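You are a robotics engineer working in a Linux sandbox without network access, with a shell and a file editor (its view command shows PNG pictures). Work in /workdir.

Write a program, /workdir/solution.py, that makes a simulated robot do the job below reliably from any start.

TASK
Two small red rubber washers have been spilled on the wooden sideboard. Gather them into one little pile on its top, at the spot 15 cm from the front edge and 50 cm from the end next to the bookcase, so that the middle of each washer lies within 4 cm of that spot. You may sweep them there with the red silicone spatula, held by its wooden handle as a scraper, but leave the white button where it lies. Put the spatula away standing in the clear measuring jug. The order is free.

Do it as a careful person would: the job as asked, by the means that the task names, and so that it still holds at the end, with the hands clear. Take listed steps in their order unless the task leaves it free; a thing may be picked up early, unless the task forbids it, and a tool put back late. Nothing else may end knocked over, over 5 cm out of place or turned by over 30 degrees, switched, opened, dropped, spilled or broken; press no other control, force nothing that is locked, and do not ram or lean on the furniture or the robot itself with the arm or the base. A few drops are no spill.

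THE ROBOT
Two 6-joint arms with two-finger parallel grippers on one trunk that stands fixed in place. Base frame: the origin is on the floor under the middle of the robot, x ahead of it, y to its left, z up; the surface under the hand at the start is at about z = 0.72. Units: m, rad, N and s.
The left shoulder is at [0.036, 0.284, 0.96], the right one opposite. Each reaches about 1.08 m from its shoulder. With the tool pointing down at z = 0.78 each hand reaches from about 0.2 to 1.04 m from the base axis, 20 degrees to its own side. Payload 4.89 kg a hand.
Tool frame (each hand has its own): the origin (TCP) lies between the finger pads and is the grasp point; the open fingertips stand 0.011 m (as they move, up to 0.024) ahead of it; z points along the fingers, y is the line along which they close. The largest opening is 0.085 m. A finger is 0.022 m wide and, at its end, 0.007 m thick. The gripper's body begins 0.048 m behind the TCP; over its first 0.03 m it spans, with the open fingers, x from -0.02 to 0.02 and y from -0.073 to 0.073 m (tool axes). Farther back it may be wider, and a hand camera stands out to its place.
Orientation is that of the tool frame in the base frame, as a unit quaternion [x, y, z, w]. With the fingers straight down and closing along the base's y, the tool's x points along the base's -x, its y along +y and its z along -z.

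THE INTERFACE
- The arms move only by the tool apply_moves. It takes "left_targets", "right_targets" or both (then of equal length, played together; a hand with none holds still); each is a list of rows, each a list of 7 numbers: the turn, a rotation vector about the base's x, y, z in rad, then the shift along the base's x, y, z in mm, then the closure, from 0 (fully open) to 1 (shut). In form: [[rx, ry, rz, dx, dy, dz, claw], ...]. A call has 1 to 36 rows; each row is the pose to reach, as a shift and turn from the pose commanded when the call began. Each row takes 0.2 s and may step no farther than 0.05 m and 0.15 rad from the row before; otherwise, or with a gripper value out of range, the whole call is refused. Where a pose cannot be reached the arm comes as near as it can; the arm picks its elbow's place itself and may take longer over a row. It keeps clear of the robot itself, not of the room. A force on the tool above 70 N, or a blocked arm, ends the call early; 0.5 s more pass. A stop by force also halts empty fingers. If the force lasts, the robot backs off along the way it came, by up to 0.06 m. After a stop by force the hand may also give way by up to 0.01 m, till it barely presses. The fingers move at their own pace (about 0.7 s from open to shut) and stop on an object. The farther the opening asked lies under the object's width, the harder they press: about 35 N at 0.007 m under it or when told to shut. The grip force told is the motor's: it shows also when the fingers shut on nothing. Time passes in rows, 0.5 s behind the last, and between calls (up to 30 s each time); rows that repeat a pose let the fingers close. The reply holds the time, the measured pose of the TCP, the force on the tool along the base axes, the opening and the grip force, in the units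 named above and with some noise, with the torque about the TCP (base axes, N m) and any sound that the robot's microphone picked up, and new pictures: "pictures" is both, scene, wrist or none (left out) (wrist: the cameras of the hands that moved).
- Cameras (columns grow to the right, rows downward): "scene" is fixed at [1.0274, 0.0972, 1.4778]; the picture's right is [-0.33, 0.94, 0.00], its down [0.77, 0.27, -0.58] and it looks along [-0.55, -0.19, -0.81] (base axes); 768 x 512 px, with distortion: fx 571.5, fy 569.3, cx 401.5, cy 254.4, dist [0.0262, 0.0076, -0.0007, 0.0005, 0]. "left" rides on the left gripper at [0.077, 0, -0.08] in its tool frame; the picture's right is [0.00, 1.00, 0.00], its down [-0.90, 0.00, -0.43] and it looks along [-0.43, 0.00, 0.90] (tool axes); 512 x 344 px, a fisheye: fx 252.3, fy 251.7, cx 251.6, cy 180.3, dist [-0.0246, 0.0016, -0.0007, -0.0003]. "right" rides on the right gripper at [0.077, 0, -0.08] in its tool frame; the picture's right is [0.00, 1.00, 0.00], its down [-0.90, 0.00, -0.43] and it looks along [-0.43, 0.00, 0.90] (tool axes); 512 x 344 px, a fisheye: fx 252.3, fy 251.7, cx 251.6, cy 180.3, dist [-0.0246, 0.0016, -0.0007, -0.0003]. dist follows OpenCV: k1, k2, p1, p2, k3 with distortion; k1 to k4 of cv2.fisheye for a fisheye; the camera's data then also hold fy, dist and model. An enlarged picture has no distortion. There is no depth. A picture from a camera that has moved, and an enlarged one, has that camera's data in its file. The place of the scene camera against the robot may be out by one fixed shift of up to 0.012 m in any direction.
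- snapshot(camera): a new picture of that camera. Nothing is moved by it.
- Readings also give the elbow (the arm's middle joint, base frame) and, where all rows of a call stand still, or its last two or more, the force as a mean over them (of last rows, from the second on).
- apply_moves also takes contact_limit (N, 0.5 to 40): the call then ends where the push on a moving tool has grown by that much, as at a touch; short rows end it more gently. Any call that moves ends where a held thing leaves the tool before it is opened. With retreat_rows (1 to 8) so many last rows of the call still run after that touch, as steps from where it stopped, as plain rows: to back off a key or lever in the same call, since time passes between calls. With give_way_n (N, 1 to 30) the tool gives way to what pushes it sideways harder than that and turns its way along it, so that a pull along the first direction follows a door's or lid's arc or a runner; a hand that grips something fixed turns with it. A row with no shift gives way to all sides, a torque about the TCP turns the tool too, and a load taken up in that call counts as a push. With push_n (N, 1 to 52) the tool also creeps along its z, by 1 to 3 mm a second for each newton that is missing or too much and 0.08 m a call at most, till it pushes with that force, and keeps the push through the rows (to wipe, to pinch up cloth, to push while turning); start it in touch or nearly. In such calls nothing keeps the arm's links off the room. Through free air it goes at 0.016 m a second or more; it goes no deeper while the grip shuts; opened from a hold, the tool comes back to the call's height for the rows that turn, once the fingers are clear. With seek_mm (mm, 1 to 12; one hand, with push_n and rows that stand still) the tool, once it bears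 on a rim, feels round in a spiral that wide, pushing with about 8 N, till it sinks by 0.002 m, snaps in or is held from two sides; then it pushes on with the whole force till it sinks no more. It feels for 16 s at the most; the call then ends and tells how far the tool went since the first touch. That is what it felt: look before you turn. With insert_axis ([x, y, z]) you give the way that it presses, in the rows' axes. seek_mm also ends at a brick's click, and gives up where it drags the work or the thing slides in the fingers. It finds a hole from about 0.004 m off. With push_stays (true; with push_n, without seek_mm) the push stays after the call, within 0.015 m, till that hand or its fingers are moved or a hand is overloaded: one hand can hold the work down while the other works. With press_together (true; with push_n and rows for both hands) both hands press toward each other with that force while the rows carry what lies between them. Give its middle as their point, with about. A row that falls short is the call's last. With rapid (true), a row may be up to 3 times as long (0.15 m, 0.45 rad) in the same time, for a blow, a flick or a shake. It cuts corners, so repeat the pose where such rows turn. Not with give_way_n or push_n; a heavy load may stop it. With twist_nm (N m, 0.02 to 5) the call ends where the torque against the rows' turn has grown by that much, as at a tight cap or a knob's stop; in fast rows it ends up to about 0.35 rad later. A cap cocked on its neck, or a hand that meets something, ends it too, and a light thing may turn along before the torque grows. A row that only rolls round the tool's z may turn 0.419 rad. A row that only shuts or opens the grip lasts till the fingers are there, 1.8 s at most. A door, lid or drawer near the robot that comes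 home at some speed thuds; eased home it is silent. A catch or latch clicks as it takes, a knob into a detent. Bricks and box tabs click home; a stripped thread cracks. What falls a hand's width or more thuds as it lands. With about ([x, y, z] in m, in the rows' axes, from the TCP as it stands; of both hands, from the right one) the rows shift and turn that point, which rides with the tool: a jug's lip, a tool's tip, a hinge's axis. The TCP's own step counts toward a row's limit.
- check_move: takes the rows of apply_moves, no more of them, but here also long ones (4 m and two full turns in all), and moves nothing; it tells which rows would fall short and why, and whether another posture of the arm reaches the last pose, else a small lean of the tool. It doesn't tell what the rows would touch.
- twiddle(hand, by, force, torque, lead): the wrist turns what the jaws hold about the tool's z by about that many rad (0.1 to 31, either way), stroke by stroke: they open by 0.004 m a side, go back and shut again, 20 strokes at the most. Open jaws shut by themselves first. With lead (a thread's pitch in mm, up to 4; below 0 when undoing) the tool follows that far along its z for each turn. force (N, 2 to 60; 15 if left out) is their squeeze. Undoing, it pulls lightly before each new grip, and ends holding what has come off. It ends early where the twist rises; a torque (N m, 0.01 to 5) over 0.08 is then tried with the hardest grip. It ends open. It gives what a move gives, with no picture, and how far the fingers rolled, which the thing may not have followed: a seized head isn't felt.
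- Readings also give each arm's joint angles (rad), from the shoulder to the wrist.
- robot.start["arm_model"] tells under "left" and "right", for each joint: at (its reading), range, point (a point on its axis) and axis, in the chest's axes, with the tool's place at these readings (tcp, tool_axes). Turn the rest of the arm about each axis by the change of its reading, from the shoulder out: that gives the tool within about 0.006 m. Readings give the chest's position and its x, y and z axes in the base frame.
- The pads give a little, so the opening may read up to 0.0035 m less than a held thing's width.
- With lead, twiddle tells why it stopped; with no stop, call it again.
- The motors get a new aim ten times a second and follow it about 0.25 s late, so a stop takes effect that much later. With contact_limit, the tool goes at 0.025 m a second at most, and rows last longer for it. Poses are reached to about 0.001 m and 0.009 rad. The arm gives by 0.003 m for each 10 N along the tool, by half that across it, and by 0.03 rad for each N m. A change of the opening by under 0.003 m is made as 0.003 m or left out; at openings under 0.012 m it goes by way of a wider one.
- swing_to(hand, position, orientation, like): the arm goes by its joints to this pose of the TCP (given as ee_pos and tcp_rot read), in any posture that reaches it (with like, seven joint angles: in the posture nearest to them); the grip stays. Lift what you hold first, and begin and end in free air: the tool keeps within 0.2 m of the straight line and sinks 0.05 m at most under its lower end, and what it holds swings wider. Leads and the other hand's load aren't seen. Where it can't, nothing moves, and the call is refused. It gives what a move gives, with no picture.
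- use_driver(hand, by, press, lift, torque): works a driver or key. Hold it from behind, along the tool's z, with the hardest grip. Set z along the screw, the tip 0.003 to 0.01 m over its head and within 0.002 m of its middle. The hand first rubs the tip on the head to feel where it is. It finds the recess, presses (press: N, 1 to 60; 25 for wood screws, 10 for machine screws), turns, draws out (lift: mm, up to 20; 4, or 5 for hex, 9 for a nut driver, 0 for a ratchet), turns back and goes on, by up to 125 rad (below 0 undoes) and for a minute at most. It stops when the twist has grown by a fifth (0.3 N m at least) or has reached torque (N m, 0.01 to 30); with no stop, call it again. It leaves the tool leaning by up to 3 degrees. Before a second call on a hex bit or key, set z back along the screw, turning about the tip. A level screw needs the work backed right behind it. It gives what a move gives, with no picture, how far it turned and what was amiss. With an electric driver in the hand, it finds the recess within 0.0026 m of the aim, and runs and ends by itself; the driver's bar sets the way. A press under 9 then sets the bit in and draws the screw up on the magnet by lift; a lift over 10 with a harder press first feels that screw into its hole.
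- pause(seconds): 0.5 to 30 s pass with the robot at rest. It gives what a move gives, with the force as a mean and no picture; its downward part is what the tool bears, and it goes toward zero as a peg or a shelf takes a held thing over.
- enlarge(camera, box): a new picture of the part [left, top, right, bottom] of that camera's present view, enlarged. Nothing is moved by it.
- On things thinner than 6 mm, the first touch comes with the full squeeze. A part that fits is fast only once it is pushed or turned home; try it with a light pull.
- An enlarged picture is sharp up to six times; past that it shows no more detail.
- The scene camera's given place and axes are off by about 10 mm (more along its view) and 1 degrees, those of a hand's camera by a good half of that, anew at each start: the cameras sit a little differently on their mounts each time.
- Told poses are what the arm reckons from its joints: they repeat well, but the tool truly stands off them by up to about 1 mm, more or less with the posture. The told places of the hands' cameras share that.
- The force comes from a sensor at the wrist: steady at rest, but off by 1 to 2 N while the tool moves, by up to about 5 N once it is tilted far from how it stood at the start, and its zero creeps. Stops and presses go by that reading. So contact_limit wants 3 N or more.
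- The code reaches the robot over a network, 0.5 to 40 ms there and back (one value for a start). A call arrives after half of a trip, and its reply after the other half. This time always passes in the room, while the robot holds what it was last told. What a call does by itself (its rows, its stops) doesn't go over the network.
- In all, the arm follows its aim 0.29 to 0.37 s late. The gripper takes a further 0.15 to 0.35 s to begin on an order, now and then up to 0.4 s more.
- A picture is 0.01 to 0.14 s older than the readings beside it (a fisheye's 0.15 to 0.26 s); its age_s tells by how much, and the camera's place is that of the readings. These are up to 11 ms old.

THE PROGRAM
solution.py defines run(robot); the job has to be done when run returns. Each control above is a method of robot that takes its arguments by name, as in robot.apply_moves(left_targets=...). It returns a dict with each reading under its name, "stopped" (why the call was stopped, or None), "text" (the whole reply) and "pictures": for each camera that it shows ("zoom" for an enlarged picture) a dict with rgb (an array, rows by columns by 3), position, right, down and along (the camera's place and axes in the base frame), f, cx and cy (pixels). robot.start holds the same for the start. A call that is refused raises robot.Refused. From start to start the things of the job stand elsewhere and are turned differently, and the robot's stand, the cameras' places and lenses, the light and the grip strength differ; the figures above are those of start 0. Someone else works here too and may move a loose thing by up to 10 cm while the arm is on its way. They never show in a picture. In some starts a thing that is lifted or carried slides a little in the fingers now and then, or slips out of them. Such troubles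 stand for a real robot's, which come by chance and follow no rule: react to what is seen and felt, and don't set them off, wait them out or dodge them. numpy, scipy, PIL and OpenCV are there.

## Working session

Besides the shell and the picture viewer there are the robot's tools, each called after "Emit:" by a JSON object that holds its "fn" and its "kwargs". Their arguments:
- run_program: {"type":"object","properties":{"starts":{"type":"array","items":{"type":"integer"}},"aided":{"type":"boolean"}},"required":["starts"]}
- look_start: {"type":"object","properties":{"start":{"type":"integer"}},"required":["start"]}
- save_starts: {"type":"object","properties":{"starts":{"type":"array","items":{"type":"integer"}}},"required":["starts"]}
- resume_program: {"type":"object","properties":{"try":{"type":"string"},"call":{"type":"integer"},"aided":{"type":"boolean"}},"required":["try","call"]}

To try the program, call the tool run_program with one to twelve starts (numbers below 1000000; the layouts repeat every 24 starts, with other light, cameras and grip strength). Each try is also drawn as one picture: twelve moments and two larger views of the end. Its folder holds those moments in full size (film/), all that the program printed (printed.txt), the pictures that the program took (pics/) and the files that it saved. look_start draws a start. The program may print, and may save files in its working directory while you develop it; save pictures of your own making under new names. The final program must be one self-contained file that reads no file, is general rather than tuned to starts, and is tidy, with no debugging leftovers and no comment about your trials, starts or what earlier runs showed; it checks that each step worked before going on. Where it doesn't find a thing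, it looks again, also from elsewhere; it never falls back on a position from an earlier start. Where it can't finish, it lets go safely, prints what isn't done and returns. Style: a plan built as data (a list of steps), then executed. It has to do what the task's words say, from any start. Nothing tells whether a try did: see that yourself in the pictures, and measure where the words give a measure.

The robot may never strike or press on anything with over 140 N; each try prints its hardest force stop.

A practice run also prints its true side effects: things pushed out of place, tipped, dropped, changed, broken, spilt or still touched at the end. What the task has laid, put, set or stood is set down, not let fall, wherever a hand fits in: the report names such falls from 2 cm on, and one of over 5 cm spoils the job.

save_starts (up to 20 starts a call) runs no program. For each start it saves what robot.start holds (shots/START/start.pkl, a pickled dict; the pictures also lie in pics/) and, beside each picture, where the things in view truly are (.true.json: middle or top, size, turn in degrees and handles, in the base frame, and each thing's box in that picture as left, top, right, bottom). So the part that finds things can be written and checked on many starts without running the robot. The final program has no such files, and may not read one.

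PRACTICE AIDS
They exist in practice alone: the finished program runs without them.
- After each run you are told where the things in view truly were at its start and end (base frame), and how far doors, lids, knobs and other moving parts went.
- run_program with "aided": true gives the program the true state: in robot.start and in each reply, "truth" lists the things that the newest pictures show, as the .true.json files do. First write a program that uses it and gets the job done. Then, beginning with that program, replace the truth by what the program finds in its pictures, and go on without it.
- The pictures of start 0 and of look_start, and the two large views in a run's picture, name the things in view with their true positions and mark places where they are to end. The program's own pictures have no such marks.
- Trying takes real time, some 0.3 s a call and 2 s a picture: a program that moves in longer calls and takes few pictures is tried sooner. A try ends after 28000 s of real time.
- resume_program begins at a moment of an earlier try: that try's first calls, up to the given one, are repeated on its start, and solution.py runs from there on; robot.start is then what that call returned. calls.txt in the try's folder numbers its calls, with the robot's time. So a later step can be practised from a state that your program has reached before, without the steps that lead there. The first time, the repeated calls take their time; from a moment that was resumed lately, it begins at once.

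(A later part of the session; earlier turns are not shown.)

```bash
cd /workdir && cat src/p2_vision.py
```

```text
# ---------------------------------------------------------------------------- pictures

# Weights on the logarithms of red, green and blue; none but LIGHT depends on the brightness.
RED = np.array([1.0, -2.0, 1.0])
GREY = np.array([-1.0, 0.0, 1.0])
GREEN = np.array([-1.0, 1.0, 0.0])
LIGHT = np.full(3, 1 / 3)
WHITE = 0.5 * GREY + 0.5 * LIGHT


def mean_seen(values, axis=None, least=1):
    """The mean of the values that were seen, with at least so many counted."""
    return np.nansum(values, axis) / np.maximum(np.isfinite(values).sum(axis), least)


def smooth(image, kernel):
    """The image averaged under a kernel; NaN where less than half of that was seen."""
    kernel = (kernel / kernel.sum()).astype(np.float32)
    seen = cv2.filter2D(np.isfinite(image).astype(np.float32), -1, kernel)
    total = cv2.filter2D(np.nan_to_num(image).astype(np.float32), -1, kernel)
    return np.where(seen > 0.5, total / np.maximum(seen, 0.5), np.nan)


def ring(inner, outer, cell):
    """A kernel that covers the cells between two radii."""
    span = np.arange(-int(outer / cell), int(outer / cell) + 1) * cell
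    radius = np.hypot(span[:, None], span)
    return ((radius >= inner) & (radius <= outer)).astype(np.float32)


def peaks(image, floor, apart, most):
    """Indices of the highest local maxima above the floor."""
    image = np.nan_to_num(image, nan=-np.inf)
    found = np.argwhere((image == ndimage.maximum_filter(image, apart)) & (image > floor))
    return [tuple(index) for index in sorted(found, key=lambda i: -image[tuple(i)])[:most]]


def climb(score, start, steps, halvings):
    """Pattern search for the parameters with the highest score; gives them and that score."""
    moves = np.array(sorted(itertools.product((-1, 0, 1), repeat=len(steps)), key=np.count_nonzero))
    best = np.asarray(start, float)
    for halving in range(halvings + 1):
        for _ in range(8):
            trials = best + moves * np.multiply(steps, 0.5 ** halving)
            scores = score(trials)
            best = trials[np.argmax(scores)]
            if np.argmax(scores) == 0:
                break
    return best, scores.max()


class View:
    """One picture in logarithmic colour, with the robot's own body blanked out."""

    def __init__(self, camera, picture, errors, body):
        self.camera, self.picture, self.errors = camera, picture, errors
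        self.fisheye = picture.get('model') == 'fisheye'
        rgb = cv2.GaussianBlur(picture['rgb'].astype(np.float32), (0, 0), 0.6)
        self.colour = np.log(rgb + 5)
        self.colour[self._blanked(body)] = np.nan

    def _blanked(self, body):
        mask = np.zeros(self.colour.shape[:2], np.uint8)
        sight = body[:, :3] - self.position
        distance = np.linalg.norm(sight, axis=1)
        ahead = (sight @ self.picture['along'] > 0.01) & (distance > body[:, 3] + 0.02)
        circle = heading(np.linspace(0, 2 * np.pi, 14, endpoint=False))
        for ball, direction in zip(body[ahead], unit(sight[ahead])):
            rim = carry(pose_of(ball[:3], self.picture['right'], direction), 1.2 * ball[3] * circle)
            pixels = self.project(rim)
            pixels = pixels[np.isfinite(pixels[:, 0])].astype(np.int32)
            if len(pixels) > 2:
                cv2.fillConvexPoly(mask, cv2.convexHull(pixels), 1)
        if self.fisheye:
            rows, columns = np.indices(mask.shape)
            off_centre = np.hypot(columns - self.picture['cx'], rows - self.picture['cy'])
            mask[off_centre > 0.99 * self.picture['f']] = 1
        return mask > 0

    def frame(self, error=None):
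        """The camera's place and axes, corrected by its mounting error (a turn and a shift)."""
        error = self.errors[self.camera] if error is None else error
        axes = np.column_stack([self.picture[name] for name in ('right', 'down', 'along')])
        return (self.picture['position'] + axes @ error[3:],
                axes @ Rotation.from_rotvec(error[:3]).as_matrix())

    @property
    def position(self):
        return self.frame()[0]

    def project(self, points, error=None):
        position, axes = self.frame(error)
        x, y, z = np.moveaxis((points - position) @ axes, -1, 0)
        k = self.picture['dist']
        if self.fisheye:
            radius = np.hypot(x, y) + 1e-12
            angle = np.arctan2(radius, z)
            scale = np.where(angle < 1.5, angle * np.polyval([*k[::-1], 1], angle ** 2) / radius, np.nan)
            a, b = x * scale, y * scale
        else:
            z = np.where(z > 0.4 * np.hypot(x, y), z, np.nan)
            x, y = x / z, y / z
            square = x * x + y * y
            scale = np.polyval([k[4], k[1], k[0], 1], square)
            a = x * scale + 2 * k[2] * x * y + k[3] * (square + 2 * x * x)
            b = y * scale + 2 * k[3] * x * y + k[2] * (square + 2 * y * y)
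        return np.stack([self.picture['cx'] + self.picture['f'] * a,
                         self.picture['cy'] + self.picture['fy'] * b], -1)

    def colour_at(self, pixels):
        """The colour at these pixels; NaN where it is blanked or outside the picture."""
        flat = np.nan_to_num(pixels, nan=-9).astype(np.float32).reshape(-1, pixels.shape[-2], 2)
        colour = cv2.remap(self.colour, flat, None, cv2.INTER_LINEAR, borderValue=(np.nan,) * 3)
        return colour.reshape(pixels.shape[:-1] + (3,))

    def sample(self, points):
        return self.colour_at(self.project(points))

    def grain(self, point):
        """About how much of the top one pixel covers at this point."""
        sight = self.position - point
        return np.linalg.norm(sight) ** 1.5 / np.sqrt(max(sight[2], 0.02)) / self.picture['f']

    def contrast(self, outline, weights, width):
        """Inside minus outside at each point of closed outline(s), within so many pixels of it."""
        pixels = self.project(outline)
        tangent = np.roll(pixels, -1, -2) - np.roll(pixels, 1, -2)
        normal = tangent[..., ::-1] * [1, -1] / (np.linalg.norm(tangent, axis=-1, keepdims=True) + 1e-9)
        middle = mean_seen(pixels, -2)[..., None, :]
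        normal *= np.sign(np.nansum(normal * (pixels - middle), (-1, -2), keepdims=True))
        steps = [self.colour_at(pixels - offset * normal) - self.colour_at(pixels + offset * normal)
                 for offset in width * np.array([1 / 3, 2 / 3, 1])]
        return np.sum(np.mean(steps, 0) * weights, -1)


def top_cells(board, cell, height=0.0, border=0.0):
    """A grid of points over the part of the top that the arms can reach."""
    return board.at(np.arange(-border, 1.25, cell)[:, None],
                    np.arange(-border, board.depth + border, cell), height)


def wood_colour(view, board):
    """The colour of the bare top in this view."""
    colour = view.sample(top_cells(board, 0.01)).reshape(-1, 3)
    brown = colour[colour @ GREEN < -0.2]
    return np.median(brown, 0) if len(brown) else np.full(3, np.nan)


# ---------------------------------------------------------------------------- finding the sideboard

def rough_sideboard(views):
    """The top's bearing and back edge, from where brown wood meets the pale wall."""
    angles, distances = np.radians(np.arange(-80, 81.0)), np.arange(0.5, 1.4, 0.008)
    across, votes = np.arange(-1.3, 1.3, 0.02), np.zeros((len(angles), len(distances)))
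    for row, backward in zip(votes, heading(angles)):
        cells = Sideboard([0, 0, TOP_Z], backward, 0).at(across, distances[:, None])
        for view in views:
            green = view.sample(cells) @ GREEN
            meets = (green[:-4] < -0.22) & (green[4:] > -0.1)
            row[2:-2] += meets.sum(1)
    votes = ndimage.uniform_filter(votes, 3)
    best = np.unravel_index(np.argmax(votes), votes.shape)
    if votes[best] < 15:
        raise Setback('the sideboard was not found')
    backward, depth = heading(angles[best[0]]), 0.45
    return Sideboard(TOP_Z * UP + (distances[best[1]] - depth) * backward, backward, depth)


def edge_strength(views, lines, normal, width):
    """For each line of points, how clearly the colour steps across it in all the views."""
    total = 0
    for view in views:
        step = view.sample(lines + width * normal) - view.sample(lines - width * normal)
        near = np.array([view.grain(point) < 0.004 for point in lines[len(lines) // 2]])
        step = np.clip(step, -0.25, 0.25) * near[:, None]
        total = total + np.sqrt(np.linalg.norm(np.nansum(step, -2), axis=-1) / step.shape[-2])
    return total


def find_end(views, board):
    """The board with its corner moved to the end on the robot's right, by the bookcase.

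    That is the one edge that runs across the whole depth of the top in every view.
    """
    offsets = np.arange(-0.7, 0.5, 0.001)
    lines = board.at(offsets[:, None], np.linspace(0.03, board.depth - 0.03, 50))
    strength = 0
    for view in views:
        step = view.sample(lines + 0.004 * board.along) - view.sample(lines - 0.004 * board.along)
        size = ndimage.maximum_filter1d(np.nan_to_num(np.linalg.norm(step, axis=-1)), 9, 0)
        throughout = np.percentile(size, 25, 1)
        throughout = np.clip(throughout - ndimage.median_filter(throughout, 81), 0, 0.2)
        strength = strength + ndimage.gaussian_filter1d(throughout, 12 if view.fisheye else 25)
    if strength.max() < 0.08:
        raise Setback('the end of the sideboard was not found')
    return Sideboard(board.at(offsets[np.argmax(strength)], 0), board.backward, board.depth)


def fit_edges(views, board):
    """The board turned to its back edge, and moved to its front edge and its end."""
    u = np.linspace(0.05, 1.0, 120)

    def back(trials):
        lines = board.at(u, board.depth + trials[:, :1] + trials[:, 1:] * (u - 0.5))
        return sum(edge_strength(views, lines, board.backward, width) for width in (0.002, 0.006))

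    starts = np.column_stack(grid(np.arange(-0.04, 0.04, 0.004), np.arange(-0.06, 0.06, 0.01)))
    (offset, slope), _ = climb(back, starts[np.argmax(back(starts))], (0.002, 0.005), 3)
    backward = unit(board.backward - slope * board.along)
    rear = Sideboard(board.at(0, board.depth + offset - 0.5 * slope), backward, 0)
    depths = np.arange(0.36, 0.54, 0.0005)
    depth = depths[np.argmax(edge_strength(views, rear.at(u, -depths[:, None]), backward, 0.002))]
    ends = np.arange(-0.03, 0.03, 0.0005)
    lines = rear.at(ends[:, None], -np.linspace(0.02, depth - 0.02, 60))
    end = ends[np.argmax(edge_strength(views, lines, rear.along, 0.002))]
    return Sideboard(rear.at(end, -depth), backward, depth)


# ---------------------------------------------------------------------------- finding the things

def find_discs(view, board, weights, border=0.0):
    """Washer-sized round things that stand out from the top in this colour, clearest first."""
    cell = 0.002
    cells = top_cells(board, cell, WASHER_HEIGHT / 2, border + 0.02)
    image = view.sample(cells) @ weights
    response = smooth(image, ring(0.005, 0.011, cell)) - smooth(image, ring(0.014, 0.019, cell))
    circle = heading(np.linspace(0, 2 * np.pi, 24, endpoint=False))
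    found = []
    for index in peaks(response, 0.15, 9, 12):
        def score(shifts, centre=cells[index]):
            middles = centre + np.pad(shifts, ((0, 0), (0, 1)))
            rims = middles[:, None] + WASHER_RADIUS * circle
            return mean_seen(np.clip(view.contrast(rims, weights, 2.0), 0, 0.8), -1, 20)

        place = cells[index] + np.append(climb(score, (0, 0), (0.001, 0.001), 3)[0], 0)
        inner, outer = (view.sample(place + radius * circle) @ weights for radius in (0.0085, 0.017))
        if (np.isfinite(inner).all() and np.isfinite(outer).mean() > 0.7
                and board.inset(place) > -border and view.grain(place) < 0.005):
            clearness = np.percentile(inner, 15) - np.nanpercentile(outer, 75)
            if clearness > 0.15:
                found.append((clearness, place))
    return [place for _, place in sorted(found, key=lambda item: -item[0])]


def find_blade(view, board, border=0.0):
    """The middle of the blade where it lies on the top, or None."""
    cell = 0.002
    cells = top_cells(board, cell, SPATULA_THICKNESS / 2, border + 0.03)
    red = (view.sample(cells) - wood_colour(view, board)) @ RED
    solid = cv2.morphologyEx((red > 0.35).astype(np.uint8), cv2.MORPH_OPEN,
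                             ring(0, 0.016, cell).astype(np.uint8))
    labels, count = ndimage.label(solid)
    blobs = [labels == label for label in range(1, count + 1)]
    blobs = [blob for blob in blobs
             if 0.002 < blob.sum() * cell ** 2 < 0.009 and np.median(red[blob]) > 0.55]
    return cells[max(blobs, key=lambda blob: red[blob].mean())].mean(0) if blobs else None


def spatula_outline():
    """The outline in the spatula's frame, and for each of its points whether it is the blade's."""
    corners = np.array([(0, 0), (0.014, 0.0013), (0.0245, 0.0045), (0.027, 0.009), (0.027, 0.077),
                        (0.013, 0.102), (0.0075, 0.105), (0.009, 0.258), (0.005, 0.265), (0, 0.266)])
    run = np.append(0, np.cumsum(np.linalg.norm(np.diff(corners, axis=0), axis=1)))
    stations = np.arange(0.002, run[-1], 0.004)
    y, s = (np.interp(stations, run, column) for column in corners.T)
    y, s = np.append(y, -y[::-1]), np.append(s, s[::-1])
    return np.column_stack([0 * y, y, -s]), s < BLADE_LENGTH


def spatula_match(views, poses, width, handle=True):
    """How well the spatula's outline at these poses fits the pictures, from 0 to 1."""
    outline, blade = spatula_outline()
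    weights = np.where(blade[:, None], RED / 0.7, (LIGHT - 0.3 * RED) / 0.4)
    used = blade | handle
    fits = np.stack([np.clip(view.contrast(carry(poses, outline), weights, width), -0.2, 1)[..., used]
                     for view in views])
    return mean_seen(fits, (0, -1), 0.7 * used.sum())


def lying(middle, angle):
    """Pose(s) of the spatula flat on the top with its blade's middle here, pointing this way."""
    tip = level(middle + BLADE_MIDDLE * heading(angle)) + (TOP_Z + SPATULA_THICKNESS / 2) * UP
    return pose_of(tip, UP, heading(angle))


def find_spatula(views, board, last=None):
    """The spatula's pose where it lies on the top, or None; its last pose is tried too."""
    middles = [find_blade(view, board) for view in views]
    if last is not None:
        middles.append(last[:3, 3] - BLADE_MIDDLE * last[:3, 2])
    found = []
    for middle in middles:
        if middle is None or any(gap(middle, seen) < 0.01 for _, _, seen in found):
            continue
        angles = np.radians(np.arange(0, 360, 2.0))
        best = np.append(middle[:2], angles[np.argmax(spatula_match(views, lying(middle, angles), 6))])
        for width, step in ((5, 0.004), (2, 0.001)):
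            best, match = climb(lambda trials: spatula_match(views, lying(trials, trials[:, 2]), width),
                                best, (step, step, 8 * step), 2)
        found.append((match, lying(best, best[2]), middle))
    match, pose, _ = max(found, key=lambda item: item[0], default=(0, None, None))
    return pose if match > 0.35 else None


def hold_of(angle, length, aside=0.0):
    """Pose(s) of the spatula in the tool frame, pinched so far from its tip and swung by this angle."""
    angle, length, aside = np.broadcast_arrays(angle, length, aside)
    axis = np.stack([np.sin(angle), aside / length, np.cos(angle)], -1)
    face = np.stack([np.cos(angle), 0 * angle, -np.sin(angle)], -1)
    return pose_of(PAD_MIDDLE + length[..., None] * axis, face, axis)


def find_hold(view, tool):
    """The held spatula's pose in the tool frame, from the blade's outline, or None."""
    def score(trials, width):
        return spatula_match([view], tool @ hold_of(*trials.T), width, handle=False)

    starts = np.column_stack(grid(np.radians(np.arange(-15, 55, 1.5)), np.arange(0.17, 0.27, 0.01),
                                  (-0.01, -0.005, 0, 0.005, 0.01)))
    best = starts[np.argmax(score(starts, 6))]
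    best, match = climb(lambda trials: score(trials, 2), best, (0.01, 0.004, 0.002), 4)
    return hold_of(*best) if match > 0.4 else None


def silhouette(view, corners):
    """Points all round the outline that a convex body with these corners shows to the camera."""
    facing = pose_of(view.position, view.picture['right'], corners.mean(0) - view.position)
    seen = carry(np.linalg.inv(facing), corners)
    hull = cv2.convexHull((seen[:, :2] / seen[:, 2:]).astype(np.float32), returnPoints=False).ravel()
    loop = corners[np.append(hull, hull[0])]
    run = np.append(0, np.cumsum(np.linalg.norm(np.diff(loop, axis=0), axis=1)))
    stations = np.linspace(0, run[-1], 90, endpoint=False)
    return np.column_stack([np.interp(stations, run, column) for column in loop.T])


Solid = namedtuple('Solid', 'corners weights core')
Solid.__doc__ = """A convex thing: its corners round its foot's middle, the colour in which it stands
out (scaled to about 1), and (height, radius) of some discs that lie inside it."""


def jug_solid():
    circle = heading(np.linspace(0, 2 * np.pi, 36, endpoint=False))
    corners = np.vstack([JUG_FOOT_RADIUS * circle, JUG_RIM_RADIUS * circle + JUG_HEIGHT * UP])
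    return Solid(corners, GREY / 0.25, ((0.02, 0.04), (0.05, 0.04), (0.10, 0.04)))


def metronome_solid(board):
    square = np.array([(1, 1, 0), (1, -1, 0), (-1, -1, 0), (-1, 1, 0)]) @ board.axes
    corners = np.vstack([METRONOME_HALF_FOOT * square, METRONOME_HALF_TOP * square + METRONOME_HEIGHT * UP])
    return Solid(corners, -LIGHT / 0.5, ((0.01, 0.045), (0.07, 0.035), (0.14, 0.02)))


def fit_solid(views, solid, foot, stages=((7, 0.008), (3, 0.002))):
    """The foot's place near this one where the outline fits best, and how well, from 0 to 1."""
    match = 0
    for width, step in stages:
        outlines = [silhouette(view, foot + solid.corners) for view in views]

        def score(shifts):
            shifts = np.pad(shifts, ((0, 0), (0, 1)))[:, None]
            fits = [np.clip(view.contrast(outline + shifts, solid.weights, width), -0.3, 1)
                    for view, outline in zip(views, outlines)]
            return mean_seen(np.stack(fits), (0, -1), 70)

        shift, match = climb(score, (0, 0), (step, step), 2)
        foot = foot + np.append(shift, 0)
    return foot, match


def find_solid(views, board, solid, near=None):
    """The best place for the thing on the top, or near this place, and how well it fits there."""
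    cell, layers = 0.006, []
    for view in views:
        wood = wood_colour(view, board)
        for height, radius in solid.core:
            colour = (view.sample(top_cells(board, cell, height)) - wood) @ solid.weights
            layers.append(smooth(np.clip(colour, -1, 2), ring(0, radius, cell)))
    cells = top_cells(board, cell)
    filled = mean_seen(np.sqrt(np.maximum(layers, 0)), 0, len(solid.core))
    filled[board.inset(cells) < 0.035] = 0
    if near is not None:
        filled[gap(cells, near) > MOVED_AT_MOST] = 0
    fits = [fit_solid(views, solid, cells[index]) for index in peaks(filled, 0.3, 11, 6)]
    return max(fits, key=lambda fit: fit[1], default=(None, 0))


def jug_handle_line(foot, angle):
    """Points down the middle of the jug's handle when it points this way."""
    radius = np.array([0.072, 0.085, 0.097, 0.100, 0.100, 0.100, 0.100])
    height = np.array([0.125, 0.125, 0.118, 0.100, 0.080, 0.062, 0.045])
    return foot + radius[:, None] * heading(angle)[..., None, :] + height[:, None] * UP


def find_jug_handle(views, foot):
    """The way that the jug's handle points, or None where the pictures don't tell."""
    angles = np.radians(np.arange(0, 360, 3.0))
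    lines, body, standing_out = jug_handle_line(foot, angles), jug_solid().corners + foot, []
    for view in views:
        rim = view.project(silhouette(view, body))
        rim = cv2.convexHull(np.nan_to_num(rim).astype(np.float32))
        pixels = view.project(lines)
        free = [[cv2.pointPolygonTest(rim, tuple(p), True) < -2 for p in line] for line in pixels.tolist()]
        grey = np.where(free, view.colour_at(pixels) @ GREY, np.nan)
        beside = np.fmax(np.roll(grey, 4, 0), np.roll(grey, -4, 0))
        standing_out.append(np.clip(grey - beside, -0.05, 0.15))
    score = ndimage.uniform_filter1d(mean_seen(np.stack(standing_out), (0, -1), 10), 3, mode='wrap')
    best = np.argmax(score)
    others = score[np.cos(angles - angles[best]) < 0.9]
    return angles[best] if score[best] > max(0.025, 1.6 * others.max()) else None


def red_in_jug(view, board, foot):
    """How red the reddest part of the jug's inside looks, or NaN where the view doesn't show it."""
    radius, angle, height = grid((0, 0.012, 0.024), np.radians(np.arange(0, 360, 30)), (0.02, 0.05, 0.08))
    inside = view.sample(foot + radius[:, None] * heading(angle) + height[:, None] * UP)
    red = (inside - wood_colour(view, board)) @ RED
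    return np.nanpercentile(red, 85) if np.isfinite(red).mean() > 0.7 else np.nan


def cluster(sightings, radius):
    """Groups of (view, place) sightings that lie together, the largest group first."""
    groups = []
    for view, place in sorted(sightings, key=lambda item: item[0].grain(item[1])):
        for group in groups:
            if gap(group[0][1], place) < radius and all(view is not other for other, _ in group):
                group.append((view, place))
                break
        else:
            groups.append([(view, place)])
    return sorted(groups, key=len, reverse=True)


def calibrate(views, board, errors):
    """Work out the cameras' mounting errors from the washers, the button and the blade."""
    def marks(view):
        blade = find_blade(view, board, 0.02)
        return {'washer': find_discs(view, board, RED, 0.02), 'button': find_discs(view, board, WHITE),
                'blade': [] if blade is None else [blade]}

    seen = {view: marks(view) for view in views}
    near = [view for view in views if view.camera != 'scene']
    tracks = []
    for kind in ('washer', 'button', 'blade'):
        groups = cluster([(view, place) for view in near for place in seen[view][kind]], 0.03)
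        tracks += [(kind, group) for group in groups if len(group) > 2]
    if not tracks:
        raise Setback('too little was seen to calibrate the cameras')
    for view in set(views) - set(near):
        pairs = [(group, place, place - group[0][1]) for kind, group in tracks for place in seen[view][kind]
                 if gap(place, group[0][1]) < 0.08]
        agreeing = [[pair for pair in pairs if gap(pair[2], shift) < 0.022] for _, _, shift in pairs]
        for group, place, _ in max(agreeing, key=len, default=[]):
            group.append((view, place))
    sightings = [(index, view, view.project(place), 1.5 if kind == 'blade' else 0.4)
                 for index, (kind, group) in enumerate(tracks) for view, place in group]
    heights = [group[0][1][2] for _, group in tracks]
    spread = np.concatenate([np.repeat((0.015, 0.012) if camera == 'scene' else (0.008, 0.005), 3)
                             for camera in errors])

    def residuals(values):
        trial = dict(zip(errors, values[:len(spread)].reshape(-1, 6)))
        places = np.column_stack([values[len(spread):].reshape(-1, 2), heights])
        misses = [(view.project(places[index], trial[view.camera]) - pixel) / noise
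                  for index, view, pixel, noise in sightings]
        return np.concatenate(misses + [values[:len(spread)] / spread])

    values = np.concatenate(list(errors.values()) + [group[0][1][:2] for _, group in tracks])
    for loss in ('soft_l1', 'cauchy'):
        values = least_squares(residuals, values, loss=loss, f_scale=2.0, x_scale=0.01).x
    errors.update(zip(list(errors), values[:len(spread)].reshape(-1, 6)))
```

```bash
cd /workdir && cat dev/lib.py dev/show.py dev/rec.py dev/mock.py dev/build.sh
```

```text
import pickle,json,time,glob,sys
DEBUG=0
for _f in sorted(glob.glob('/workdir/src/p*.py')): exec(compile(open(_f).read(),_f,'exec'))
def tp(d,h):
    T=np.eye(4); T[:3,:3]=Rotation.from_quat(d[h+'_tcp_rot']).as_matrix(); T[:3,3]=d[h+'_ee_pos']; return T
def truth(s):
    T={}
    for c in ['scene','left','right']:
        for t in json.load(open(f'/workdir/shots/{s%24}/pics/000_{c}.true.json'))['things']: T[(t['name'],tuple(t.get('centre',t.get('top'))))]=t
    return list(T.values())
def true_board(s):
    m=[t for t in truth(s) if t['name']=='metronome'][0]; a=np.radians(m['yaw']); U=-heading(a); V=np.array([U[1],-U[0],0])
    return Sideboard(np.array(m['centre'][:2]+[0.72])-0.18*U-0.219*V,V,0.445)
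def load_log(run):
    log=pickle.load(open(f'/workdir/runs/{run}/log.pkl','rb'))
    for _,_,r in log:
        for p in r['pictures'].values(): p['rgb']=cv2.imdecode(p['rgb'],cv2.IMREAD_COLOR)
    return log
def views_of(log,errors):
    out=[]; d={}
    for i,(n,k,r) in enumerate(log):
        d.update(r)
        if r['pictures']:
            body=np.vstack([Arm(h,log[0][2]).balls(tp(d,h),d[h+'_grip_width']) for h in HANDS])
            for c,p in r['pictures'].items():
                v=View(c,p,errors,body); v.call=i; v.reply=dict(d); out.append(v)
    return out
def new_errors(): return {c:np.zeros(6) for c in('left','right','scene')}
def all_truth(log):
    T={}
    for _,_,r in log:
        for t in r.get('truth') or []: T[(t['name'],tuple(t.get('centre',t.get('top'))))]=t
    return list(T.values())
def sheet(ims,cols,path='/tmp/a.png',size=None):
    size=size or ims[0].shape[1::-1]; ims=[cv2.resize(i,size,interpolation=cv2.INTER_AREA) for i in ims]
    ims+= [ims[0]*0]*(-len(ims)%cols)
    cv2.imwrite(path,np.vstack([np.hstack(ims[i:i+cols]) for i in range(0,len(ims),cols)])[...,::-1])
"""show.py RUN [from to]: one line per call"""
exec(open('/workdir/dev/lib.py').read())
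np.set_printoptions(legacy='1.25',suppress=True,linewidth=200)
run=sys.argv[1]; log=pickle.load(open(f'/workdir/runs/{run}/log.pkl','rb')); T=true_board(int(run.split('start')[1])); d={}
a,b=(list(map(int,sys.argv[2:4]))+[0,999][len(sys.argv)-2:])[:2]
for i,(n,k,r) in enumerate(log):
    d.update(r)
    if not a<=i<=b or i==0: continue
    st='>'.join(x[:9] for x in r['stack'] if x not in('<listcomp>','move'))
    if n=='snapshot':
        if k['camera']=='scene': continue
        sp=[t for t in r.get('truth') or [] if t['name']=='silicone spatula']; h=k['camera']; H=log[min(i+2,len(log)-1)][2]['state']['holds'][HANDS.index(h)]; s=''
        if sp and H is not None:
            c=carry(np.linalg.inv(tp(d,h)),np.array([sp[0]['centre']]))[0]; s='mid true %s est %s'%((1000*c).round(),(1000*(H[:3,3]-.133*H[:3,2])).round())
        print(i,st,h[0],s)
    else:
        h='left' if 'left_targets' in k else 'right'; P=tp(d,h); H=r['state']['holds'][HANDS.index(h)]
        print(i,st,h[0],'t%.0f'%d['clock'],(1000*T.local(P[:3,3])).round().astype(int),'' if H is None else 'tip%s'%(1000*T.local((P@H)[:3,3])).round().astype(int),'w%.0f'%(1000*d[h+'_grip_width']),'F%.0f'%np.linalg.norm(d[h+'_force']),(r['stopped'] or '')[:SL] if (SL:=int(sys.argv[4]) if len(sys.argv)>4 else 14) else '')


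import pickle as _pickle, copy as _copy, sys as _sys
class _Recorder:
    def __init__(self, robot):
        self._robot, self.start, self.Refused, self.log = robot, robot.start, robot.Refused, [('start', {}, self._pack(robot.start))]
    def _pack(self, r):
        r = dict(r); r.pop('text', None)
        r['pictures'] = {c: dict(p, rgb=cv2.imencode('.png', p['rgb'])[1]) for c, p in (r.get('pictures') or {}).items()}
        f, stack = _sys._getframe(2), []
        while f and f.f_code.co_name != 'run':
            stack.append(f.f_code.co_name)
            if f.f_code.co_name == 'call': job = f.f_locals['self']; r['state'] = _copy.deepcopy(dict({k: v for k, v in vars(job.room).items() if k != 'board'}, board=job.room.board and vars(job.room.board), errors=job.errors, holds=[h.hold for h in job.hands]))
            f = f.f_back
        r['stack'] = [n for n in stack[::-1] if n not in ('call', '_play', '_find_way', 'view')]
        return r
    def __getattr__(self, name):
        def call(**k):
            r = getattr(self._robot, name)(**k); self.log.append((name, k, self._pack(r))); return r
        return call
_run = run
def run(robot):
    rec = _Recorder(robot)
    try:
        _run(rec)
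    finally:
        _pickle.dump(rec.log, open('log.pkl', 'wb'))
"""Kinematic stand-in for the robot, with perception replaced by the truth: tests the planners."""
exec(open('/workdir/dev/lib.py').read())
import traceback
JUGS={16:((0.831,-0.041),-28),17:((1.007,0.058),-152),18:((1.06,0.243),144),23:((0.936,0.154),34)}
class Fake:
    class Refused(Exception): pass
    def __init__(s,n,seed=None):
        s.start=pickle.load(open(f'/workdir/shots/{n}/start.pkl','rb')); s.d={k:v for k,v in s.start.items() if k!='pictures'}
        tr=truth(n); g=lambda k:[t for t in tr if t['name']==k]; s.board=b=true_board(n); f=lambda p,h=0:np.array([p[0],p[1],.72+h])
        s.washers={i:f(t['centre'],.002) for i,t in enumerate(g('tap washer'))}; s.button=f(g('coat button')[0]['centre'],.002); s.metronome=f(g('metronome')[0]['centre'])
        j=(g('water jug')[0]['top'],g('water jug')[0]['yaw']) if g('water jug') else JUGS[n]; s.jug,s.jug_handle=f(j[0]),np.radians(j[1])
        t=g('silicone spatula')[0]; a=np.radians(t['yaw']); s.spatula=lying(f(t['centre'])+(.133-BLADE_MIDDLE)*heading(a),a)
        s.pose={h:tp(s.d,h) for h in HANDS}; s.held=None; s.stowed=False; s.clock=0; s.calls=0; s.looks=0; s.events=[]; s.rng=np.random.default_rng(seed or 0)
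        if seed:
            what=s.rng.choice(['spatula','jug','w0','w1'])
            for _ in range(200):
                sh=s.rng.uniform(.04,.1)*heading(s.rng.uniform(0,7)); R=Room(); R.board=b; R.surveyed=True
                for k in('button','metronome','jug','jug_handle','spatula'): setattr(R,k,getattr(s,k))
                R.washers=dict(s.washers)
                if what=='spatula': new=turned(shifted(s.spatula,sh),s.rng.uniform(-.4,.4)); B=placed(new,spatula_balls()); ig='spatula'
                elif what=='jug': new=s.jug+sh; B=np.array([[*(new+.02*UP),.05],[*(new+.08*UP+.06*heading(s.jug_handle)),.05]]); ig='jug'
                else: ig=int(what[1]); new=s.washers[ig]+sh; B=np.array([[*new,.012]])
                if R.clearances(B,(ig,'sideboard')).min()>.005 and (b.inset(B[:,:3])-B[:,3]).min()>.01 and (what!='jug' or gap(new,b.at(*SPOT))>.11):
                    if ig in(0,1): s.washers[ig]=new
                    else: setattr(s,what,new)
                    s.events.append(f'moved {what} {(b.axes@sh)[:2].round(2)}'); break
    def apply_moves(s,contact_limit=None,**k):
        (key,rows),=k.items(); h=key[:-8]; A=s.pose[h]; stopped=None; prev=np.zeros(6); s.calls+=1; s.clock+=.5; assert len(rows)<=36
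        for r in np.array(rows):
            if np.linalg.norm(r[3:6]-prev[3:])>50 or (Rotation.from_rotvec(r[:3])*Rotation.from_rotvec(prev[:3]).inv()).magnitude()>.15: raise s.Refused('step')
            prev=r[:6]; T=np.eye(4); T[:3,:3]=Rotation.from_rotvec(r[:3]).as_matrix()@A[:3,:3]; T[:3,3]=A[:3,3]+r[3:6]/1000; s.clock+=.2
            if s.held and s.held[0]==h:
                S=T@s.held[1]; old=s.spatula
                if abs(S[2,2])>.8 and s.board.inset(S[:3,3])>0:
                    floor=.72+(JUG_FLOOR if gap(S[:3,3],s.jug)<.04 else 0)
                    if S[2,3]<floor-1e-5: assert contact_limit,'rammed'; T[2,3]+=floor-S[2,3]; S=T@s.held[1]; stopped='touch'
                    if S[2,3]<.723 and gap(S[:3,3],old[:3,3])>1e-4:
                        e=unit(level(S[:3,3]-old[:3,3]))
                        for i in (0,1):
                            w=s.washers[i]; a=(w-S[:3,3])@e
                            if 0<a<.014 and abs(np.cross(e,w-S[:3,3])[2])<.028: s.washers[i]=w+(.014-a)*(e+np.cross(UP,e)*s.rng.normal(0,.2))+e*(s.rng.random()<.03)*.018
                            o=s.washers[1-i]-s.washers[i]
                            if np.linalg.norm(o)<.024: s.washers[1-i]=s.washers[i]+.024*unit(o)
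                s.spatula=S
            s.pose[h]=T
            if stopped: break
        c=rows[-1][6]; w=.085*(1-c)
        if c==1:
            if not s.held:
                H=np.linalg.inv(s.pose[h])@s.spatula; s.held=(h,H); s.events.append(f'{h[0]}:a{np.degrees(np.arctan2(H[0,2],H[2,2])):.0f},L{np.linalg.norm(H[:3,3]-PAD_MIDDLE):.3f}')
            w=.017 if np.linalg.norm(s.held[1][:3,3])>.1 else .054
        elif s.held and s.held[0]==h:
            s.held=None; s.stowed=abs(s.spatula[2,2])>.8
            s.events.append('jug' if s.stowed else 'laid %s %.0f'%(s.board.local(s.spatula[:3,3])[:2].round(2),np.degrees(np.arctan2(s.spatula[:3,2]@s.board.along,s.spatula[:3,2]@s.board.backward))))
        s.d.update({h+'_ee_pos':s.pose[h][:3,3].copy(),h+'_tcp_rot':Rotation.from_matrix(s.pose[h][:3,:3]).as_quat(),h+'_grip_width':w,'stopped':stopped})
        return dict(s.d)
def _note(job,views):
    s,r=job.robot,job.room; s.looks+=1
    for k in('button','metronome','jug','jug_handle'): setattr(r,k,getattr(s,k))
    r.washers={i:w+level(s.rng.normal(0,.001,3)) for i,w in s.washers.items()}; r.stowed=s.stowed; r.missing=set()
    if not s.held: r.spatula=s.spatula if s.stowed else turned(shifted(s.spatula,level(s.rng.normal(0,.001,3))),s.rng.normal(0,.005))
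    return {0,1,'jug','spatula'}
Job.view=lambda job,*a:job
Job.note=_note
find_hold=lambda job,tool:job.robot.held[1]
rough_sideboard=lambda v:v[0].robot.board
find_end=fit_edges=lambda v,b:b
calibrate=lambda *a:None
_ms=make_stroke
def make_stroke(hand,st):
    hand.job.robot.events.append('%d%s%s'%(round(np.degrees(st.style.tilt)),'fb'[st.style.face<0],'*'*(st.style.behind<.025))); return _ms(hand,st)
if __name__=='__main__':
    import io
    for a in sys.argv[1:]:
        n,seed=(list(map(int,a.split(':')))+[None])[:2]; F=Fake(n,seed); t=time.time(); out=io.StringIO()
        try:
            with contextlib.redirect_stdout(out): run(F)
        except Exception: print([(f.name,f.lineno) for f in traceback.extract_tb(sys.exc_info()[2])],repr(sys.exc_info()[1]))
        msgs=Counter(l for l in out.getvalue().splitlines() if not l.startswith('Done'))
        print(a,'%.0fs %dc %dl cpu %.0f|'%(F.clock,F.calls,F.looks,time.time()-t),' '.join(F.events),'|',[round(1000*gap(w,F.board.at(*SPOT))) for w in F.washers.values()],dict(msgs) or '',flush=True)
cd /workdir; cat src/p*.py > solution.py; [ "$1" = final ] || cat dev/rec.py >> solution.py; python3 -c "exec(open('/workdir/solution.py').read())"
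```

```bash
cd /workdir && export OMP_NUM_THREADS=1 && python3 dev/show.py 011_start13 20 230 14; cat runs/011_start13/printed.txt
```

```text
20 take_spat>pick_up l t40 [567 125  55]  w43 F1 
21 take_spat>pick_up l t43 [566 124  25]  w43 F0 
22 take_spat>pick_up>open_to l t44 [566 124  25]  w16 F0 
23 take_spat>pick_up l t46 [566 125  75] tip[566 249  56] w16 F1 
24 take_spat>lay_down>travel l t48 [574  55  75] tip[574 180  57] w16 F2 
25 take_spat>lay_down l t49 [575  55  50] tip[575 180  32] w16 F1 
26 take_spat>lay_down l t52 [574  54  26] tip[574 179   7] w16 F1 
27 take_spat>lay_down>open_to l t53 [574  54  26]  w43 F1 
28 take_spat>lay_down l t55 [574  55  75]  w43 F0 
29 take_spat>lay_down>look_at>travel l t56 [575  55  95]  w43 F1 
30 take_spat>lay_down>look_at>look l 
32 take_spat>pick_up>travel l t61 [574   1 103]  w43 F2 
33 take_spat>pick_up>travel l t65 [574 -47 109]  w43 F3 
34 take_spat>pick_up>look l 
36 take_spat>pick_up l t67 [573 -45  38]  w43 F4 
37 take_spat>pick_up l t69 [573 -45   9]  w43 F3 
38 take_spat>pick_up>open_to l t71 [573 -45   9]  w17 F4 
39 take_spat>pick_up l t73 [573 -45  59] tip[574 181  57] w16 F3 
40 sweep>look_at>travel l t74 [544  -1  94] tip[545 225  92] w17 F3 
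41 sweep>look_at>look l mid true [40. -0. 86.] est [41.  0. 87.]
43 sweep>make_stro>travel l t82 [502  15 238] tip[390 134  78] w17 F1 
44 sweep>make_stro>travel l t87 [455  35 289] tip[492  -7  66] w17 F1 
45 sweep>make_stro>travel l t91 [402  33 252] tip[429  63  26] w17 F2 
46 sweep>make_stro l t93 [403  33 232] tip[433  64   7] w17 F1 
47 sweep>make_stro l t96 [403  34 224] tip[430  64  -2] w17 F2 stopped in row
48 sweep>make_stro l t97 [402  34 225] tip[432  65   0] w17 F1 
49 sweep>make_stro l t102 [472 106 225] tip[499 136  -1] w17 F1 
50 sweep>make_stro l t104 [465  99 260] tip[492 129  34] w17 F2 
51 sweep>look_at>travel l t106 [618  63 305] tip[645  92  79] w17 F2 
52 sweep>look_at>look l mid true [35. -0. 86.] est [35.  0. 84.]
54 sweep>look_at>travel l t111 [252  61 241] tip[314 126  36] w17 F1 
55 sweep>look_at>look l mid true [35.  0. 86.] est [34.  0. 83.]
57 sweep>make_stro>travel l t128 [ -4  84 244] tip[36 83 25] w17 F1 
58 sweep>make_stro l t130 [ -5  83 226] tip[36 82  7] w17 F2 
59 sweep>make_stro l t132 [ -5  83 222] tip[36 83  3] w17 F1 stopped in row
60 sweep>make_stro l t134 [ -5  84 223] tip[36 83  4] w17 F2 
61 sweep>make_stro l t139 [108  83 223] tip[148  82   3] w17 F2 
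62 sweep>make_stro l t141 [ 98  82 257] tip[138  82  38] w17 F2 
63 sweep>look_at>travel l t144 [303 170 273] tip[337 150  54] w17 F1 
64 sweep>look_at>look l mid true [30.  0. 86.] est [29.  0. 83.]
66 sweep>make_stro>travel l t158 [ 88  77 242] tip[128  83  25] w17 F1 
67 sweep>make_stro l t160 [ 88  77 224] tip[128  83   7] w17 F1 
68 sweep>make_stro l t162 [ 88  77 221] tip[128  83   4] w17 F1 stopped in row
69 sweep>make_stro l t163 [ 88  77 221] tip[128  81   4] w17 F0 
70 sweep>make_stro l t168 [184  89 222] tip[224  95   5] w17 F2 
71 sweep>make_stro l t170 [174  89 257] tip[214  95  40] w17 F1 
72 sweep>look_at>travel l t174 [ 88  66 298] tip[106 140  91] w17 F1 
73 sweep>look_at>look l mid true [29. -0. 86.] est [28.  0. 87.]
75 sweep>make_stro>travel l t186 [177  64 246] tip[213  87  25] w17 F1 
76 sweep>make_stro l t188 [178  65 228] tip[213  86   7] w17 F1 
77 sweep>make_stro l t191 [178  64 220] tip[213  85  -1] w17 F2 stopped in row
78 sweep>make_stro l t192 [178  64 221] tip[213  86   0] w17 F1 
79 sweep>make_stro l t197 [253 111 220] tip[287 134  -1] w17 F1 
80 sweep>make_stro l t199 [244 106 255] tip[278 128  34] w17 F1 
81 sweep>look_at>look l mid true [30.  1. 86.] est [29.  0. 83.]
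83 sweep>make_stro>travel l t202 [236 136 242] tip[277 140  25] w17 F1 
84 sweep>make_stro l t204 [235 136 224] tip[274 140   7] w17 F1 
85 sweep>make_stro l t206 [235 135 221] tip[274 140   4] w17 F1 stopped in row
86 sweep>make_stro l t207 [236 136 222] tip[277 138   5] w17 F2 
87 sweep>make_stro l t212 [334 146 221] tip[374 150   4] w0 F1 stopped in row
88 recover>open_to l t214 [334 146 221]  w43 F1 
89 search>go_to_out>travel l t218 [480   0 330]  w43 F1 
90 search>look l 
92 take_spat>pick_up>travel l t223 [114 104 125]  w43 F1 
93 take_spat>pick_up>look l 
95 take_spat>pick_up l t225 [113 103  56]  w43 F1 
96 take_spat>pick_up l t228 [112 103  25]  w43 F1 
97 take_spat>pick_up>open_to l t230 [112 104  25]  w17 F1 
98 take_spat>pick_up l t231 [112 104  75] tip[338 143  56] w16 F1 
99 take_spat>lay_down>travel l t236 [451 -49  75] tip[416 178  55] w17 F1 
100 take_spat>lay_down l t237 [451 -49  50] tip[414 178  32] w17 F0 
101 take_spat>lay_down l t240 [451 -49  26] tip[416 178   6] w17 F1 
102 take_spat>lay_down>open_to l t242 [451 -49  26]  w43 F1 
103 take_spat>lay_down l t243 [451 -49  75]  w43 F1 
104 take_spat>lay_down>look_at>travel l t245 [435  52 141]  w43 F1 
105 take_spat>lay_down>look_at>look l 
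107 take_spat>pick_up>travel l t250 [443   1 124]  w43 F2 
108 take_spat>pick_up>travel l t254 [450 -46 109]  w43 F3 
109 take_spat>pick_up>look l 
111 take_spat>pick_up l t256 [449 -44  39]  w43 F3 
112 take_spat>pick_up l t259 [449 -44   9]  w43 F3 
113 take_spat>pick_up>open_to l t260 [449 -44   9]  w17 F3 
114 take_spat>pick_up l t262 [449 -44  59] tip[415 180  55] w16 F3 
115 sweep>look_at>travel l t263 [471  21  52] tip[438 245  49] w17 F3 
116 sweep>look_at>look l mid true [41.  0. 85.] est [40.  0. 90.]
118 sweep>make_stro>travel l t272 [372  82 329] tip[279  99 118] w17 F1 
119 sweep>make_stro>travel l t277 [290 137 252] tip[332 142  25] w16 F1 
120 sweep>make_stro l t279 [290 137 235] tip[331 142   7] w17 F1 
121 sweep>make_stro l t283 [290 137 222] tip[332 141  -5] w17 F1 stopped in row
122 sweep>make_stro l t284 [290 137 223] tip[332 142  -4] w17 F1 
123 sweep>make_stro l t289 [370 146 223] tip[412 151  -4] w17 F2 
124 sweep>make_stro l t290 [360 144 258] tip[401 150  30] w17 F1 
125 sweep>look_at>travel l t294 [275 123 298] tip[300 216  88] w17 F1 
126 sweep>look_at>look l mid true [29.  0. 83.] est [27.  1. 81.]
128 sweep>make_stro>travel l t298 [344 150 240] tip[384 152  26] w0 F2 stopped in row
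129 recover>open_to l t300 [344 150 240]  w44 F1 
130 search>go_to_out>travel l t303 [385 112 289]  w44 F1 
131 search>go_to_out>travel l t306 [419  81 330]  w44 F0 
132 search>look l 
134 take_spat>pick_up>travel l t312 [129 114 102]  w44 F3 
135 take_spat>pick_up>look l 
137 take_spat>pick_up l t314 [128 114  58]  w44 F3 
138 take_spat>pick_up l t317 [127 114  28]  w44 F3 
139 take_spat>pick_up>open_to l t318 [127 114  28]  w17 F3 
140 take_spat>pick_up l t320 [127 115  78] tip[357 148  56] w17 F2 
141 take_spat>lay_down>travel l t326 [403 -52  78] tip[333 170  57] w16 F1 
142 take_spat>lay_down l t327 [403 -52  52] tip[331 169  32] w17 F1 
143 take_spat>lay_down l t330 [403 -52  28] tip[333 170   7] w17 F2 
144 take_spat>lay_down>open_to l t331 [403 -52  28]  w43 F2 
145 take_spat>lay_down l t333 [403 -52  78]  w43 F1 
146 take_spat>lay_down>look_at>travel l t335 [369  47 142]  w43 F0 
147 take_spat>lay_down>look_at>look l 
149 take_spat>pick_up>travel l t340 [387  -2 124]  w43 F2 
150 take_spat>pick_up>travel l t344 [403 -45 109]  w43 F3 
151 take_spat>pick_up>look l 
153 take_spat>pick_up l t346 [401 -44  39]  w43 F3 
154 take_spat>pick_up l t348 [402 -43   9]  w43 F2 
155 take_spat>pick_up>open_to l t350 [402 -43   9]  w16 F2 
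156 take_spat>pick_up l t351 [402 -44  58] tip[332 172  55] w0 F3 stopped in row
157 recover>open_to l t353 [402 -44  58]  w44 F3 
158 search>go_to_out>travel l t357 [343 -52 207]  w44 F0 
159 search>go_to_out>travel l t361 [292 -58 330]  w44 F1 
160 search>look l 
162 take_spat>pick_up>travel l t366 [353 -52 210]  w44 F1 
163 take_spat>pick_up>travel l t370 [403 -47 108]  w44 F3 
164 take_spat>pick_up>look l 
166 take_spat>pick_up l t372 [403 -46  39]  w44 F3 
167 take_spat>pick_up l t375 [402 -46   9]  w44 F3 
168 take_spat>pick_up>open_to l t376 [402 -46   9]  w16 F3 
169 take_spat>pick_up l t378 [402 -46  58] tip[334 170  55] w17 F3 
170 sweep>look_at>travel l t380 [369  -4  52] tip[300 211  49] w16 F3 
171 sweep>look_at>look l mid true [40. -0. 85.] est [39.  0. 92.]
173 sweep>make_stro>travel l t386 [363  31 380] tip[216 183 282] w17 F2 
174 sweep>make_stro>travel l t390 [351  97 375] tip[296  81 149] w17 F1 
175 sweep>make_stro>travel l t394 [342 147 255] tip[385 151  26] w17 F1 
176 sweep>make_stro l t396 [342 148 237] tip[385 152   8] w17 F1 
177 sweep>make_stro l t401 [342 148 221] tip[385 151  -8] w17 F1 stopped in row
178 sweep>make_stro l t402 [342 148 222] tip[383 152  -8] w17 F1 
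179 sweep>make_stro l t407 [432 156 221] tip[474 160  -8] w17 F2 
180 sweep>make_stro l t408 [423 155 256] tip[465 159  27] w17 F1 
181 sweep>look_at>travel l t412 [343 113 298] tip[409  47  84] w17 F1 
182 sweep>look_at>look l mid true [34. -0. 85.] est [33.  0. 81.]
184 stand_in_>travel l t416 [663  73 392] tip[679  95 173] w0 F2 stopped in row
185 recover>open_to l t417 [663  73 392]  w44 F3 
186 search>go_to_out>travel l t420 [855  30 330]  w44 F1 
187 search>look l 
189 search>go_to_out>travel l t423 [733  80 330]  w44 F0 
190 search>look l 
192 search>go_to_out>travel l t427 [534  37 330]  w44 F1 
193 search>look l 
195 search>go_to_out>travel l t431 [474 116 329]  w44 F1 
196 search>look l 
198 search>go_to_out>travel l t435 [333  37 330]  w44 F1 
199 search>look l 
201 search>go_to_out>travel l t439 [804  49 330]  w44 F2 
202 search>look l 
204 search>go_to_out>travel l t443 [654  71 331]  w44 F0 
205 search>look l 
207 search>go_to_out>travel l t447 [434 -30 329]  w44 F1 
208 search>look l 
210 search>go_to_out>travel l t451 [374  50 330]  w44 F1 
211 search>look l 
213 search>go_to_out>travel l t455 [251 -87 330]  w44 F1 
214 search>look l 
216 search>go_to_out>travel l t460 [814  33 330]  w44 F2 
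217 search>look l 
219 search>go_to_out>travel l t464 [683  90 330]  w44 F1 
220 search>look l 
222 search>go_to_out>travel l t467 [463 -10 330]  w44 F2 
223 search>look l 
225 search>go_to_out>travel l t471 [402  70 330]  w44 F1 
226 search>look l 
228 search>go_to_out>travel l t476 [279 -69 330]  w44 F0 
229 search>look l 
Trying to sweep the washers together at the spot: the spatula slipped out of the fingers.
Trying to sweep the washers together at the spot: the spatula slipped out of the fingers.
Trying to take the spatula by its handle: the spatula slipped out of the fingers.
Trying to stand the spatula in the jug: the spatula slipped out of the fingers.
Done: the washers lie at the spot
Not done: the spatula stands in the jug
Done: the hands are clear
```

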